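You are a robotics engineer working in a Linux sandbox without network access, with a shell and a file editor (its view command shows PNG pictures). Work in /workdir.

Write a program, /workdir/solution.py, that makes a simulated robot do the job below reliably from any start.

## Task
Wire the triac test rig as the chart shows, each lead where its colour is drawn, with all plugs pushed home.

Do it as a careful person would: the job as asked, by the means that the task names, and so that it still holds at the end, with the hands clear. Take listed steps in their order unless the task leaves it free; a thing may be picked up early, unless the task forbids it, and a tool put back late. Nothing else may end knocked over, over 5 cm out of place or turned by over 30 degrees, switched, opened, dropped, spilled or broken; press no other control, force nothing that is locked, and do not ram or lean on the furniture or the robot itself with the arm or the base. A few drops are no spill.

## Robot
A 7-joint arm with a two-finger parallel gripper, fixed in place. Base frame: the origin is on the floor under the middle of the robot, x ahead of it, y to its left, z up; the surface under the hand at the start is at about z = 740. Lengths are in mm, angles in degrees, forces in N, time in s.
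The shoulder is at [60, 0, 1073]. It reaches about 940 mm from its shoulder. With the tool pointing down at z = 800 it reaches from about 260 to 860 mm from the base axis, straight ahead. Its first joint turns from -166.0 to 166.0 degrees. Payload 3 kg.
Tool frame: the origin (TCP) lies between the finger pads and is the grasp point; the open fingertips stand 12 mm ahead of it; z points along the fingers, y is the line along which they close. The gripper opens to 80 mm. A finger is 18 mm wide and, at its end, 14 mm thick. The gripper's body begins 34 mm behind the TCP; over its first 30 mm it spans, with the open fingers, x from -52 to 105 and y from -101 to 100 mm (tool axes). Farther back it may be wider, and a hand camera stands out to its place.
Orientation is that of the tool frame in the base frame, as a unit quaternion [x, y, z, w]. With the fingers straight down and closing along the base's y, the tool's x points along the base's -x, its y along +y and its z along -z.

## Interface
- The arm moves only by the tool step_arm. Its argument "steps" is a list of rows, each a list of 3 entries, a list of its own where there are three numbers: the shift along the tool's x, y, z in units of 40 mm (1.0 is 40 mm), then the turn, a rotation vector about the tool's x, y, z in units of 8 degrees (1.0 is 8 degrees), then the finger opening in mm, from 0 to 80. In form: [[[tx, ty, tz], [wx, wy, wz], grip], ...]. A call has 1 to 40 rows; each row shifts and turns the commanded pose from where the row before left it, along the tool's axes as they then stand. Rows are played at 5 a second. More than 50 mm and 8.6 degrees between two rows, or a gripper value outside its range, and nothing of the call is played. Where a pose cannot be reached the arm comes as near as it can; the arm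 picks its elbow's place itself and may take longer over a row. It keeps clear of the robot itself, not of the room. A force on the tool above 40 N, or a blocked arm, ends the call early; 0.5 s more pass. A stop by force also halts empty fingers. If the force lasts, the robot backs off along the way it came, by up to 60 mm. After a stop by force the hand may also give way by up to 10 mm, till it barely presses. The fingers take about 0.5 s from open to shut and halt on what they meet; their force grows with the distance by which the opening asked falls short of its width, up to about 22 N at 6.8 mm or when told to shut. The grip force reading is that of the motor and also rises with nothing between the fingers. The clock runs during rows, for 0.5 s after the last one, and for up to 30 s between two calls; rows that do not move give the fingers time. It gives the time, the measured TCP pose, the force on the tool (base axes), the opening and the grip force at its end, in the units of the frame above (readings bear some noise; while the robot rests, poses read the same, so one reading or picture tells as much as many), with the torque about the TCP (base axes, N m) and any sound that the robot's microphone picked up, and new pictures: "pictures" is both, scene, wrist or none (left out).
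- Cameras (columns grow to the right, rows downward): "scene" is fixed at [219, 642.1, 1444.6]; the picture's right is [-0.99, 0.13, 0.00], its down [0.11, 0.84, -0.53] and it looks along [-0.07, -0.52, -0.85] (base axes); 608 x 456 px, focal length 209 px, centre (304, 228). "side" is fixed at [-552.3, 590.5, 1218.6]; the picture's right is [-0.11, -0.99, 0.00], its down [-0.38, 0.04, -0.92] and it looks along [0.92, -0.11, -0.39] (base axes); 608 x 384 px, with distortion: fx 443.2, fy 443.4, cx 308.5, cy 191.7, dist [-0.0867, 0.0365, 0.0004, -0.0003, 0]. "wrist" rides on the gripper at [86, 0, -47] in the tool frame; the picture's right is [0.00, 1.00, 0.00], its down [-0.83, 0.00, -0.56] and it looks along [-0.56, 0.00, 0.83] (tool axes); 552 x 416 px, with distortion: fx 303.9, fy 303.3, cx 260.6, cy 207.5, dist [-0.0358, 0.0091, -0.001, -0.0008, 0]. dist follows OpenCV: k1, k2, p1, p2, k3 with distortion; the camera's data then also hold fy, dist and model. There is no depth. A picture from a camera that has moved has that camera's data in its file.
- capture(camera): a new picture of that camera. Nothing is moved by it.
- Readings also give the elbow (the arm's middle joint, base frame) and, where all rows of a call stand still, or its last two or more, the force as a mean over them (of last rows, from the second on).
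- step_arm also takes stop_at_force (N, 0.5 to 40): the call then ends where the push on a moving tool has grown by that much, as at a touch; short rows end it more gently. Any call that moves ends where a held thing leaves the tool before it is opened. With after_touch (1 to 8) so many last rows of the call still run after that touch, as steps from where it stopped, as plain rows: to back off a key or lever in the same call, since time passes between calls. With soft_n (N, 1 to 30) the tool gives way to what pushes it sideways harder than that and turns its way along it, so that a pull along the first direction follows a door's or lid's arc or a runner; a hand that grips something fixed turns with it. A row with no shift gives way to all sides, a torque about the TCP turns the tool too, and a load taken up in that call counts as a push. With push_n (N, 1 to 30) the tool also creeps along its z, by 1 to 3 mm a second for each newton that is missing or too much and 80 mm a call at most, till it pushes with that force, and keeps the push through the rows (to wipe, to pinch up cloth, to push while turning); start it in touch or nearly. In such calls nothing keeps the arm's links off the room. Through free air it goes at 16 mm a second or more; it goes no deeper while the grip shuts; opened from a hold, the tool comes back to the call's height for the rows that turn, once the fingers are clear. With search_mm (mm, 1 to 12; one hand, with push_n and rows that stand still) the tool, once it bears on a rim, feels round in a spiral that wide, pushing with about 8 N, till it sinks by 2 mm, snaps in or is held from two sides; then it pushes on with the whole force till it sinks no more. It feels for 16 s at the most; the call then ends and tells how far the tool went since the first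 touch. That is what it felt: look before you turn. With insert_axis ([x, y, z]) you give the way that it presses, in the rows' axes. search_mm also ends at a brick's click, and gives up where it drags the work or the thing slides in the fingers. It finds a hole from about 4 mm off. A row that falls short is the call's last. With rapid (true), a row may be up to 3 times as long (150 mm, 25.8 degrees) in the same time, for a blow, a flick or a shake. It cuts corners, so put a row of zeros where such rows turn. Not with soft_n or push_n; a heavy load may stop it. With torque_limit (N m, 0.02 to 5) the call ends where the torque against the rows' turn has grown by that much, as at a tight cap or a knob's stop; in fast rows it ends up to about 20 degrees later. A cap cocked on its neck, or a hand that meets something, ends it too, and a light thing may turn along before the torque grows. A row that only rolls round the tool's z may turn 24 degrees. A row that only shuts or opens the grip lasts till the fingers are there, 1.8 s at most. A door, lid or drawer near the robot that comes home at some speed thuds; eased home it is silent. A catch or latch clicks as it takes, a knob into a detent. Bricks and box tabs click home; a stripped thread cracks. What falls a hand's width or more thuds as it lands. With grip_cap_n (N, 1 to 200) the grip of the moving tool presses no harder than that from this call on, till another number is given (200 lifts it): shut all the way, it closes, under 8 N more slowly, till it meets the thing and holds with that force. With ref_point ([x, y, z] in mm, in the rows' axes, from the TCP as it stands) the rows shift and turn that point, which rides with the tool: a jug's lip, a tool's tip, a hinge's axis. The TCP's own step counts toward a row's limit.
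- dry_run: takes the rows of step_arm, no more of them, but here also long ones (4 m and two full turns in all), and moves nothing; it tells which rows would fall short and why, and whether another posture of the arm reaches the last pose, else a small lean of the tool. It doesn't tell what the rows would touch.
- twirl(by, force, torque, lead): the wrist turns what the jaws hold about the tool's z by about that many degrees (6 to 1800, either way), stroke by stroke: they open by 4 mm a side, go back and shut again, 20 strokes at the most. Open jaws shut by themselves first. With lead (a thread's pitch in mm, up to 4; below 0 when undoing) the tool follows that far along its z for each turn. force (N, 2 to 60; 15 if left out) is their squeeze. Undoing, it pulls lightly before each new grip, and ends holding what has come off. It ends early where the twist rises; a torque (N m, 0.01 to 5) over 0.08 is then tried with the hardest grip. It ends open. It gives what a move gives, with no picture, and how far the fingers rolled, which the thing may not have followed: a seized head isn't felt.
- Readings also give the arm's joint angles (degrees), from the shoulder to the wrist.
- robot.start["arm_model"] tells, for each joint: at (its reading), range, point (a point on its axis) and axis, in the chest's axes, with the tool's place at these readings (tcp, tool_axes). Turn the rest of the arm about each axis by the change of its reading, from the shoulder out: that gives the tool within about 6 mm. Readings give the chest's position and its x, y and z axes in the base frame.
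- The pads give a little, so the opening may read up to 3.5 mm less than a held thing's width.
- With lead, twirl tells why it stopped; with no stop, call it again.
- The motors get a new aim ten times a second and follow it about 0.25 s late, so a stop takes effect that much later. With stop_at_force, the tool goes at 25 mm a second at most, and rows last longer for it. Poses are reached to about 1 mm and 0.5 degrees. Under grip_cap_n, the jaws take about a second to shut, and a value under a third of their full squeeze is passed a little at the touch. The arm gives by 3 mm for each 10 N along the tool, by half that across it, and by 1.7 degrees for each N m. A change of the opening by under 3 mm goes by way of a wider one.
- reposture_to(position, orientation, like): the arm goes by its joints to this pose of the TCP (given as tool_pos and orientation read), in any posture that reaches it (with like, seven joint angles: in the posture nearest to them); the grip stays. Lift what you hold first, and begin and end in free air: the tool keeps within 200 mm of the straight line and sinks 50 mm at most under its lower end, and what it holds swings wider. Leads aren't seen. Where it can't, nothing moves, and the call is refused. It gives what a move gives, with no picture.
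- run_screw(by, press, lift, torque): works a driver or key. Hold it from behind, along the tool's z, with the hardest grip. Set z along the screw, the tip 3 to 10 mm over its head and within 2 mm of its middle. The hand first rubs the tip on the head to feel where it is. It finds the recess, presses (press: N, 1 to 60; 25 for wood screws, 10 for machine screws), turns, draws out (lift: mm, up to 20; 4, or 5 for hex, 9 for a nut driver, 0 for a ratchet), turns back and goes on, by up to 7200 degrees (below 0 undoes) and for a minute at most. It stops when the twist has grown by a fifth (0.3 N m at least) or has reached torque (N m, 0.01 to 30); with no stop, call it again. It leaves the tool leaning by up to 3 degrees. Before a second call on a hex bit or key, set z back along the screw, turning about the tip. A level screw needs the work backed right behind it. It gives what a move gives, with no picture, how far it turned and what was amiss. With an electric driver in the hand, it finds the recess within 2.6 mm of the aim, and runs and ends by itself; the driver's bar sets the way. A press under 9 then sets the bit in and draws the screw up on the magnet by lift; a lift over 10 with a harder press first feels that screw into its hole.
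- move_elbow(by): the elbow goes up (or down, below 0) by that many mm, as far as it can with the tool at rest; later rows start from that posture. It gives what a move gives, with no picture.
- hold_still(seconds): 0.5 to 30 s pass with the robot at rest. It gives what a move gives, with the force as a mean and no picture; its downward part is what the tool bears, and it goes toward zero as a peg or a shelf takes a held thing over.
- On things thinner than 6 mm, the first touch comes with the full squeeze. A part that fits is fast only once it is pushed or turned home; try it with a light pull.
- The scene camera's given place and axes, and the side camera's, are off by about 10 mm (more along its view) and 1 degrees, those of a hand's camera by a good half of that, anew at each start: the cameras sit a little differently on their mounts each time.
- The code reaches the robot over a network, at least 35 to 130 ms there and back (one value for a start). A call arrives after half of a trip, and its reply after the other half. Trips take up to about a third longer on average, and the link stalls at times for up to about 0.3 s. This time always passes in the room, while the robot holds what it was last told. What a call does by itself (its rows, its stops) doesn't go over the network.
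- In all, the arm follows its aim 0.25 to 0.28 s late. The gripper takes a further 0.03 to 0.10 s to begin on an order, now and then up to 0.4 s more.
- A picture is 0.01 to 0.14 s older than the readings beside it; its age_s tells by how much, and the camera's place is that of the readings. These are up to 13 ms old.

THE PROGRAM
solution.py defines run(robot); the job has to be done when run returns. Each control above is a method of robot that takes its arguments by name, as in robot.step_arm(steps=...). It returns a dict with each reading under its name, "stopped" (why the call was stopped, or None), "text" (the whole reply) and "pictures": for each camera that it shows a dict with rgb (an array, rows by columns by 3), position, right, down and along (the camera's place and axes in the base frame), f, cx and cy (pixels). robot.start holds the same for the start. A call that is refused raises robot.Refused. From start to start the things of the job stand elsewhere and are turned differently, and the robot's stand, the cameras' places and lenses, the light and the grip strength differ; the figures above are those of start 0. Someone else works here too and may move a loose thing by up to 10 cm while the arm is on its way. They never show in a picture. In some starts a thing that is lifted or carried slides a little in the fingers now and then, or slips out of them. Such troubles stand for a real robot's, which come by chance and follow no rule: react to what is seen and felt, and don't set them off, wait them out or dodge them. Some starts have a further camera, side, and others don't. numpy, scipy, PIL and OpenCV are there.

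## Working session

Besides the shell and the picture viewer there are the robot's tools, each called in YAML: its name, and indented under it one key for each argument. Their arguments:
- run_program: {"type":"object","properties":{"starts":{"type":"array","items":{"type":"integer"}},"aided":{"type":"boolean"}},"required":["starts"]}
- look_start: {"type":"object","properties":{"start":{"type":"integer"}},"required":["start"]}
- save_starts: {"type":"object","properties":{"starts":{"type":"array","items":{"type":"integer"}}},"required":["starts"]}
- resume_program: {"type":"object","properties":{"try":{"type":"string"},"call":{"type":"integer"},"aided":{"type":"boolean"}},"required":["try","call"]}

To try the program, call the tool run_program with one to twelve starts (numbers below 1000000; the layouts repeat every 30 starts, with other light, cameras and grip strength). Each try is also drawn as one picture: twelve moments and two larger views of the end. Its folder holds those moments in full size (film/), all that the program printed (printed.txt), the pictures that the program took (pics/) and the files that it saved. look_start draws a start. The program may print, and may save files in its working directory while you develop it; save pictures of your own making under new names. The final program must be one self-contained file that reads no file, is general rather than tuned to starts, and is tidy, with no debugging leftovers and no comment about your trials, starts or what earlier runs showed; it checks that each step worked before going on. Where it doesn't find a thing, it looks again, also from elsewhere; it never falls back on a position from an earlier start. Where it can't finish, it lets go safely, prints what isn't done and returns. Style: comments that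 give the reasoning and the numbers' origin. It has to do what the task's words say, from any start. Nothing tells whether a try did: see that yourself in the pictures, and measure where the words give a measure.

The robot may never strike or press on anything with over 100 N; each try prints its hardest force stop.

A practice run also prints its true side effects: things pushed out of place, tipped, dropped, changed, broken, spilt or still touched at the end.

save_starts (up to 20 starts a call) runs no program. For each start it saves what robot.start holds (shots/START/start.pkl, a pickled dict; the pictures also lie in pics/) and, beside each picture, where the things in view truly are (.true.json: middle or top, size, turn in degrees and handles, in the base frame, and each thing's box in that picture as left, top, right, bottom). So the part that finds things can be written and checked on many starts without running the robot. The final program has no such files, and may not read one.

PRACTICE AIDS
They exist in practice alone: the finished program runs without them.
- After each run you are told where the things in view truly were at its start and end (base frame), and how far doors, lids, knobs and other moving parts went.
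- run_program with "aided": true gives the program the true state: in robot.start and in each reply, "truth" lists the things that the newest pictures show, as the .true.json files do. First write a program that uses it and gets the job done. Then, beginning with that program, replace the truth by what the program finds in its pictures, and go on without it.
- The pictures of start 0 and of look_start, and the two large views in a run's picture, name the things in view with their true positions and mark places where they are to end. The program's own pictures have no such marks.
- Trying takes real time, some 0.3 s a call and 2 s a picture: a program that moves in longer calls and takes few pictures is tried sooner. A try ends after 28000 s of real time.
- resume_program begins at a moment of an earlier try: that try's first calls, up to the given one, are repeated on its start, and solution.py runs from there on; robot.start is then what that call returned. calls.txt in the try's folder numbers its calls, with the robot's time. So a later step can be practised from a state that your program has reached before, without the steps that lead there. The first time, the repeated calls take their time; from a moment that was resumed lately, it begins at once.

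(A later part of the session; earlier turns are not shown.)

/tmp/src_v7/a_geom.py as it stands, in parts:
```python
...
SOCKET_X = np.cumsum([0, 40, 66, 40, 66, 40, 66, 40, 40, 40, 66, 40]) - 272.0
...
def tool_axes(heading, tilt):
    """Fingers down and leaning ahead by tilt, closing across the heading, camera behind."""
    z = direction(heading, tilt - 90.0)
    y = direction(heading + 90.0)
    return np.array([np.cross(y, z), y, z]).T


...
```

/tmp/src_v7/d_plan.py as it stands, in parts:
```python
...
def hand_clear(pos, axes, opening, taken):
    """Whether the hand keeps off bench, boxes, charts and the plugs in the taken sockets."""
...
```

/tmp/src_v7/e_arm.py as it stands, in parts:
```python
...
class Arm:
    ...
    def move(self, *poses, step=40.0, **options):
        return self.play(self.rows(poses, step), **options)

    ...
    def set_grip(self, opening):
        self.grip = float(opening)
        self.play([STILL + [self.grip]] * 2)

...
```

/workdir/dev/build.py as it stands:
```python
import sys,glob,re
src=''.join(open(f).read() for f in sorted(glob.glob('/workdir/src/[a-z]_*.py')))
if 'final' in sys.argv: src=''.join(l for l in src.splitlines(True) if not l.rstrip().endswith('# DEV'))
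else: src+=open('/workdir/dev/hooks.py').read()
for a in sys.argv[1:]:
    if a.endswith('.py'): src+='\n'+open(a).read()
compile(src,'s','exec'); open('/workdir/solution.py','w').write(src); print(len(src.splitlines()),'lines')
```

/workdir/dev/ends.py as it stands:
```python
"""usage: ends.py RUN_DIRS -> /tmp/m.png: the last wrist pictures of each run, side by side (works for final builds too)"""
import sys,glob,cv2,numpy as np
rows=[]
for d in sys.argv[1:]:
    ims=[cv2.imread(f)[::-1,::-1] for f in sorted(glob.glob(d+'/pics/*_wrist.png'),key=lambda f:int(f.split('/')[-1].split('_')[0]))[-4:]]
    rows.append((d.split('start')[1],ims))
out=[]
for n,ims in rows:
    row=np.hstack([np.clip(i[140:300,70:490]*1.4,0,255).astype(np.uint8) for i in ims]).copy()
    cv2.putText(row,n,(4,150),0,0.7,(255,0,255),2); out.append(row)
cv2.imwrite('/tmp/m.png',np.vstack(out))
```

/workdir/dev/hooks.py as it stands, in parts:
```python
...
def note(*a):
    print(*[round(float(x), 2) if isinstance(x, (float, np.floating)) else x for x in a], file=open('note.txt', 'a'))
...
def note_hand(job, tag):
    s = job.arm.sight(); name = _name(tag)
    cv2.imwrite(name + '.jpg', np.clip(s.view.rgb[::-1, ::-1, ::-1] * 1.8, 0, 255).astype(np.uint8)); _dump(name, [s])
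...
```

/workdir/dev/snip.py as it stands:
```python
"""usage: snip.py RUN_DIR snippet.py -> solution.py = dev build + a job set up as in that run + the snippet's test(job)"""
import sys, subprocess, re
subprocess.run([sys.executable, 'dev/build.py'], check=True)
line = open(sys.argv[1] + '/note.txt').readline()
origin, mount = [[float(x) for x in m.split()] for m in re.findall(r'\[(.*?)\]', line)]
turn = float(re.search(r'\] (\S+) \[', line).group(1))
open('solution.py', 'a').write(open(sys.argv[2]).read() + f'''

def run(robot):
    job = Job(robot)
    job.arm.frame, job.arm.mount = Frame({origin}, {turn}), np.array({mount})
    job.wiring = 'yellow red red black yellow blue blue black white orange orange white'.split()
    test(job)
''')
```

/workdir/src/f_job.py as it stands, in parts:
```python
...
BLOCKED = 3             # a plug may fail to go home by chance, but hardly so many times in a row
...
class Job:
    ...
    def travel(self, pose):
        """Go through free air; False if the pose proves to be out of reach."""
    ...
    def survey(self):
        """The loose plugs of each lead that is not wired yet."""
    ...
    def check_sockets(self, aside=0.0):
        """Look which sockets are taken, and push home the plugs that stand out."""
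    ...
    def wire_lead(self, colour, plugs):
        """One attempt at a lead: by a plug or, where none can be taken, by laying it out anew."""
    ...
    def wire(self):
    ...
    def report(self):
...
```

run_program:
  starts: [172,163]

```text
start 172: the program ran to its end; ended at 820 s after 431 calls; force stops 0; side effects: none; picture: runs/037_start172/film.png
truly, at the start (base frame, mm): red lead middle [279.0, 471.0, 743.0]; red plug middle [280.0, 579.0, 746.0], turned -14.0 degrees; red plug middle [327.0, 568.0, 746.0], turned -13.0 degrees; yellow lead middle [423.0, 382.0, 743.0]; yellow plug middle [457.0, 484.0, 746.0], turned -31.0 degrees; yellow plug middle [498.0, 459.0, 746.0], turned -31.0 degrees; blue lead middle [224.0, 556.0, 743.0]; blue plug middle [228.0, 664.0, 746.0], turned -15.0 degrees; blue plug middle [274.0, 651.0, 746.0], turned -15.0 degrees; black lead middle [525.0, 319.0, 743.0]; black plug middle [558.0, 421.0, 746.0], turned -31.0 degrees; black plug middle [599.0, 397.0, 746.0], turned -31.0 degrees; white lead middle [350.0, 508.0, 744.0]; white plug middle [421.0, 590.0, 746.0], turned -54.0 degrees; white plug middle [449.0, 551.0, 746.0], turned -54.0 degrees; orange lead middle [585.0, 245.0, 743.0]
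truly, at the end (base frame, mm): red lead middle [296.0, 623.0, 766.0]; red plug middle [388.0, 672.0, 774.0], turned 135.0 degrees; red plug middle [342.0, 719.0, 774.0], turned -45.0 degrees; yellow lead middle [332.0, 610.0, 765.0]; yellow plug middle [463.0, 598.0, 774.0], turned 135.0 degrees; yellow plug middle [313.0, 747.0, 774.0], turned -45.0 degrees; blue lead middle [442.0, 473.0, 758.0]; blue plug middle [491.0, 569.0, 774.0], turned -45.0 degrees; blue plug middle [538.0, 523.0, 774.0], turned -45.0 degrees; black lead middle [433.0, 506.0, 760.0]; black plug middle [566.0, 494.0, 774.0], turned 135.0 degrees; black plug middle [416.0, 644.0, 774.0], turned -45.0 degrees; white lead middle [574.0, 351.0, 762.0]; white plug middle [698.0, 363.0, 774.0], turned -45.0 degrees; white plug middle [595.0, 466.0, 774.0], turned 135.0 degrees; orange lead middle [581.0, 334.0, 763.0]
Done: all twelve plugs were seen home in their sockets.
t 820.0

start 163: the program ran to its end; ended at 778 s after 372 calls; force stops 0; side effects: none; picture: runs/037_start163/film.png
truly, at the start (base frame, mm): red lead middle [53.0, 610.0, 743.0]; red plug middle [121.0, 694.0, 746.0], turned -52.0 degrees; red plug middle [151.0, 656.0, 746.0], turned -52.0 degrees; yellow lead middle [179.0, 451.0, 743.0]; yellow plug middle [249.0, 533.0, 746.0], turned -53.0 degrees; yellow plug middle [278.0, 495.0, 746.0], turned -53.0 degrees; blue lead middle [-82.0, 679.0, 743.0]; blue plug middle [10.0, 735.0, 746.0], turned -72.0 degrees; blue plug middle [25.0, 690.0, 746.0], turned -72.0 degrees; black lead middle [310.0, 409.0, 743.0]; black plug middle [370.0, 499.0, 746.0], turned -46.0 degrees; black plug middle [403.0, 465.0, 746.0], turned -46.0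 degrees; white lead middle [168.0, 551.0, 743.0]; white plug middle [219.0, 646.0, 746.0], turned -41.0 degrees; white plug middle [255.0, 615.0, 746.0], turned -41.0 degrees; orange lead middle [347.0, 294.0, 743.0]
truly, at the end (base frame, mm): red lead middle [82.0, 692.0, 756.0]; red plug middle [129.0, 790.0, 774.0], turned -45.0 degrees; red plug middle [176.0, 743.0, 774.0], turned -45.0 degrees; yellow lead middle [118.0, 680.0, 770.0]; yellow plug middle [251.0, 668.0, 774.0], turned 135.0 degrees; yellow plug middle [101.0, 818.0, 774.0], turned -45.0 degrees; blue lead middle [227.0, 547.0, 758.0]; blue plug middle [279.0, 640.0, 774.0], turned -45.0 degrees; blue plug middle [326.0, 593.0, 774.0], turned -45.0 degrees; black lead middle [214.0, 583.0, 761.0]; black plug middle [354.0, 565.0, 774.0], turned -45.0 degrees; black plug middle [204.0, 715.0, 774.0], turned -45.0 degrees; white lead middle [372.0, 412.0, 761.0]; white plug middle [486.0, 433.0, 774.0], turned 136.0 degrees; white plug middle [383.0, 537.0, 774.0], turned -45.0 degrees; orange lead middle [367.0, 415.0, 765.0]
Done: all twelve plugs were seen home in their sockets.
t 777.5
```

```bash
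cd /workdir && grep -n "FAILED\|CLEAR\|TETHER\|UNPLUG\|MOVE\|put down\|RIM\|^rig" runs/037_start172/note.txt runs/037_start163/note.txt | cut -c1-170; echo; sed -n 1,30p runs/037_start172/note.txt | cut -c1-170; echo; awk '$4=="capture"{printf "%s ", $1}' runs/036_start163/calls.txt | tail -c 700
```

```text
runs/037_start172/note.txt:1:rig [513.2 560.8 741.5] -45.01 [-1.6  3.7  1.9 -0.4  0.3  0.6] 0.14 9
runs/037_start172/note.txt:15:  grasp along -4 skew 0 tilt 0 open 24 w 12 lift 4.3 cost 0.0 MOVE
runs/037_start172/note.txt:20:  put down  [ -63. -150.    6.] 10.7
runs/037_start172/note.txt:40:  grasp along -4 skew 0 tilt 0 open 24 w 12 lift 4.3 cost 0.0 MOVE
runs/037_start172/note.txt:45:  put down  [ 116. -150.    6.] 11.2
runs/037_start172/note.txt:99:  grasp along -8 skew 0 tilt 0 open 24 w 12 lift 4.3 cost 1.0 MOVE
runs/037_start172/note.txt:106:  put down  [ 122. -171.    6.] 10.9
runs/037_start163/note.txt:1:rig [301.  632.6 740.6] -45.0 [-2.  -2.   0.1  0.1  0.6 -0.3] 0.28 9
runs/037_start163/note.txt:17:  grasp along -4 skew 0 tilt 0 open 18 w 12 lift 4.3 cost 1.0 MOVE
runs/037_start163/note.txt:22:  put down  [ 157. -150.    6.] 11.1

rig [513.2 560.8 741.5] -45.01 [-1.6  3.7  1.9 -0.4  0.3  0.6] 0.14 9
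chart yrrkybbkwoow
survey t=36 blu(-271,-134,30) blu(-230,-110,30) red(-174,-156,32) red(-133,-131,32) whi(-86,-49,-9) whi(-38,-57,-9) yel(17,-99,14) yel(63,-87,13) bla(133,-73,15) bla(179,
    [pic 01 survey]
order ('red', 'yellow', 'black', 'orange', 'white', 'blue') {}
try [('red', array([-132.9, -131.1]), 32), ('red', array([-174.3, -155.9]), 32)]
  seen Plug red [-132.9 -130.7    6. ] 31.5 -0.22 0.92 3
  grasp along -4 skew 0 tilt 10 open 24 w 12 lift 1.0 cost 0.0 socket 1 place [-152. -150.    6.]
    [pic 02 grasp]
  picked [ 0.  -0.1  0.6] 10.8 [ 0.1 -0.1  0.4]
    [pic 03 ready]
  pushed [-1.3 -1.1 -0.5] True [ -0.4 -10.7   0.6] [0. 0. 0.]
try [('red', array([-152., -150.]), 0)]
  seen Plug red [-151.8 -162.2    6.3] -63.38 -0.18 0.92 3
  grasp along -4 skew 0 tilt 0 open 24 w 12 lift 4.3 cost 0.0 MOVE
    [pic 04 grasp]
survey t=117 blu(-271,-133,30) blu(-228,-111,27) red(-152,-162,-64) whi(-91,-43,-42) whi(-41,-59,-45) yel(17,-99,14) yel(63,-88,13) bla(133,-73,14) bla(179,-61,14) ora(24
    [pic 05 survey]
  picked [-0.1 -0.5 -1.2] 10.7 [-0.7  1.   0.3]
  put down  [ -63. -150.    6.] 10.7
try [('red', array([ -63., -150.]), 0)]
  seen Plug red [ -58.8 -146.1    5.8] -42.09 -0.18 0.92 3
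  grasp along -4 skew 0 tilt 10 open 24 w 12 lift 1.0 cost 0.0 socket 2 place None
    [pic 06 grasp]
  picked [-0.7 -1.6  0. ] 11.2 [ 0.3 -0.3 -0.5]
    [pic 07 ready]
  pushed [-0.5  1.1 -0.2] True [ -1.8 -12.4   3.2] [-0.6  0.  -0.3]
survey t=193 blu(-271,-134,30) blu(-230,-110,27) whi(-91,-42,-42) whi(-42,-59,-44) yel(17,-99,14) yel(64,-87,14) bla(133,-73,14) bla(179,-61,14) ora(240,-75,6) ora(287,-7
    [pic 08 survey]
order ('white', 'yellow', 'black', 'orange', 'blue') {}

2 4 6 8 10 12 14 16 18 20 22 24 26 28 50 52 54 58 60 76 78 80 98 100 102 104 106 127 129 131 149 151 153 155 157 178 180 182 198 200 202 204 206 222 224 226 228 230 232 234 236 238 258 260 262 278 280 282 284 286 306 308 310 312 314 316 318 322 324 326 328 330 352 354 356 358 360 368 370 372 374 376 378 400 402 404 421 423 425 427 429 451 453 455 479 481 483 485 487 489 491 493 495 519 521 523 525 527 529 531 533 535 557 559 561 563 565 567 569 571 573 596 598 600 602 604 606 608 610 612 634 636 638 640 642 644 646 648 650 673 675 677 679 681 683 685 687 689 712 714 716 718 720 722 724 726 728 750 752 754 756 758 760 762 764 766 785 787 789 791 806 808 810 812 825 827 829 831 
```

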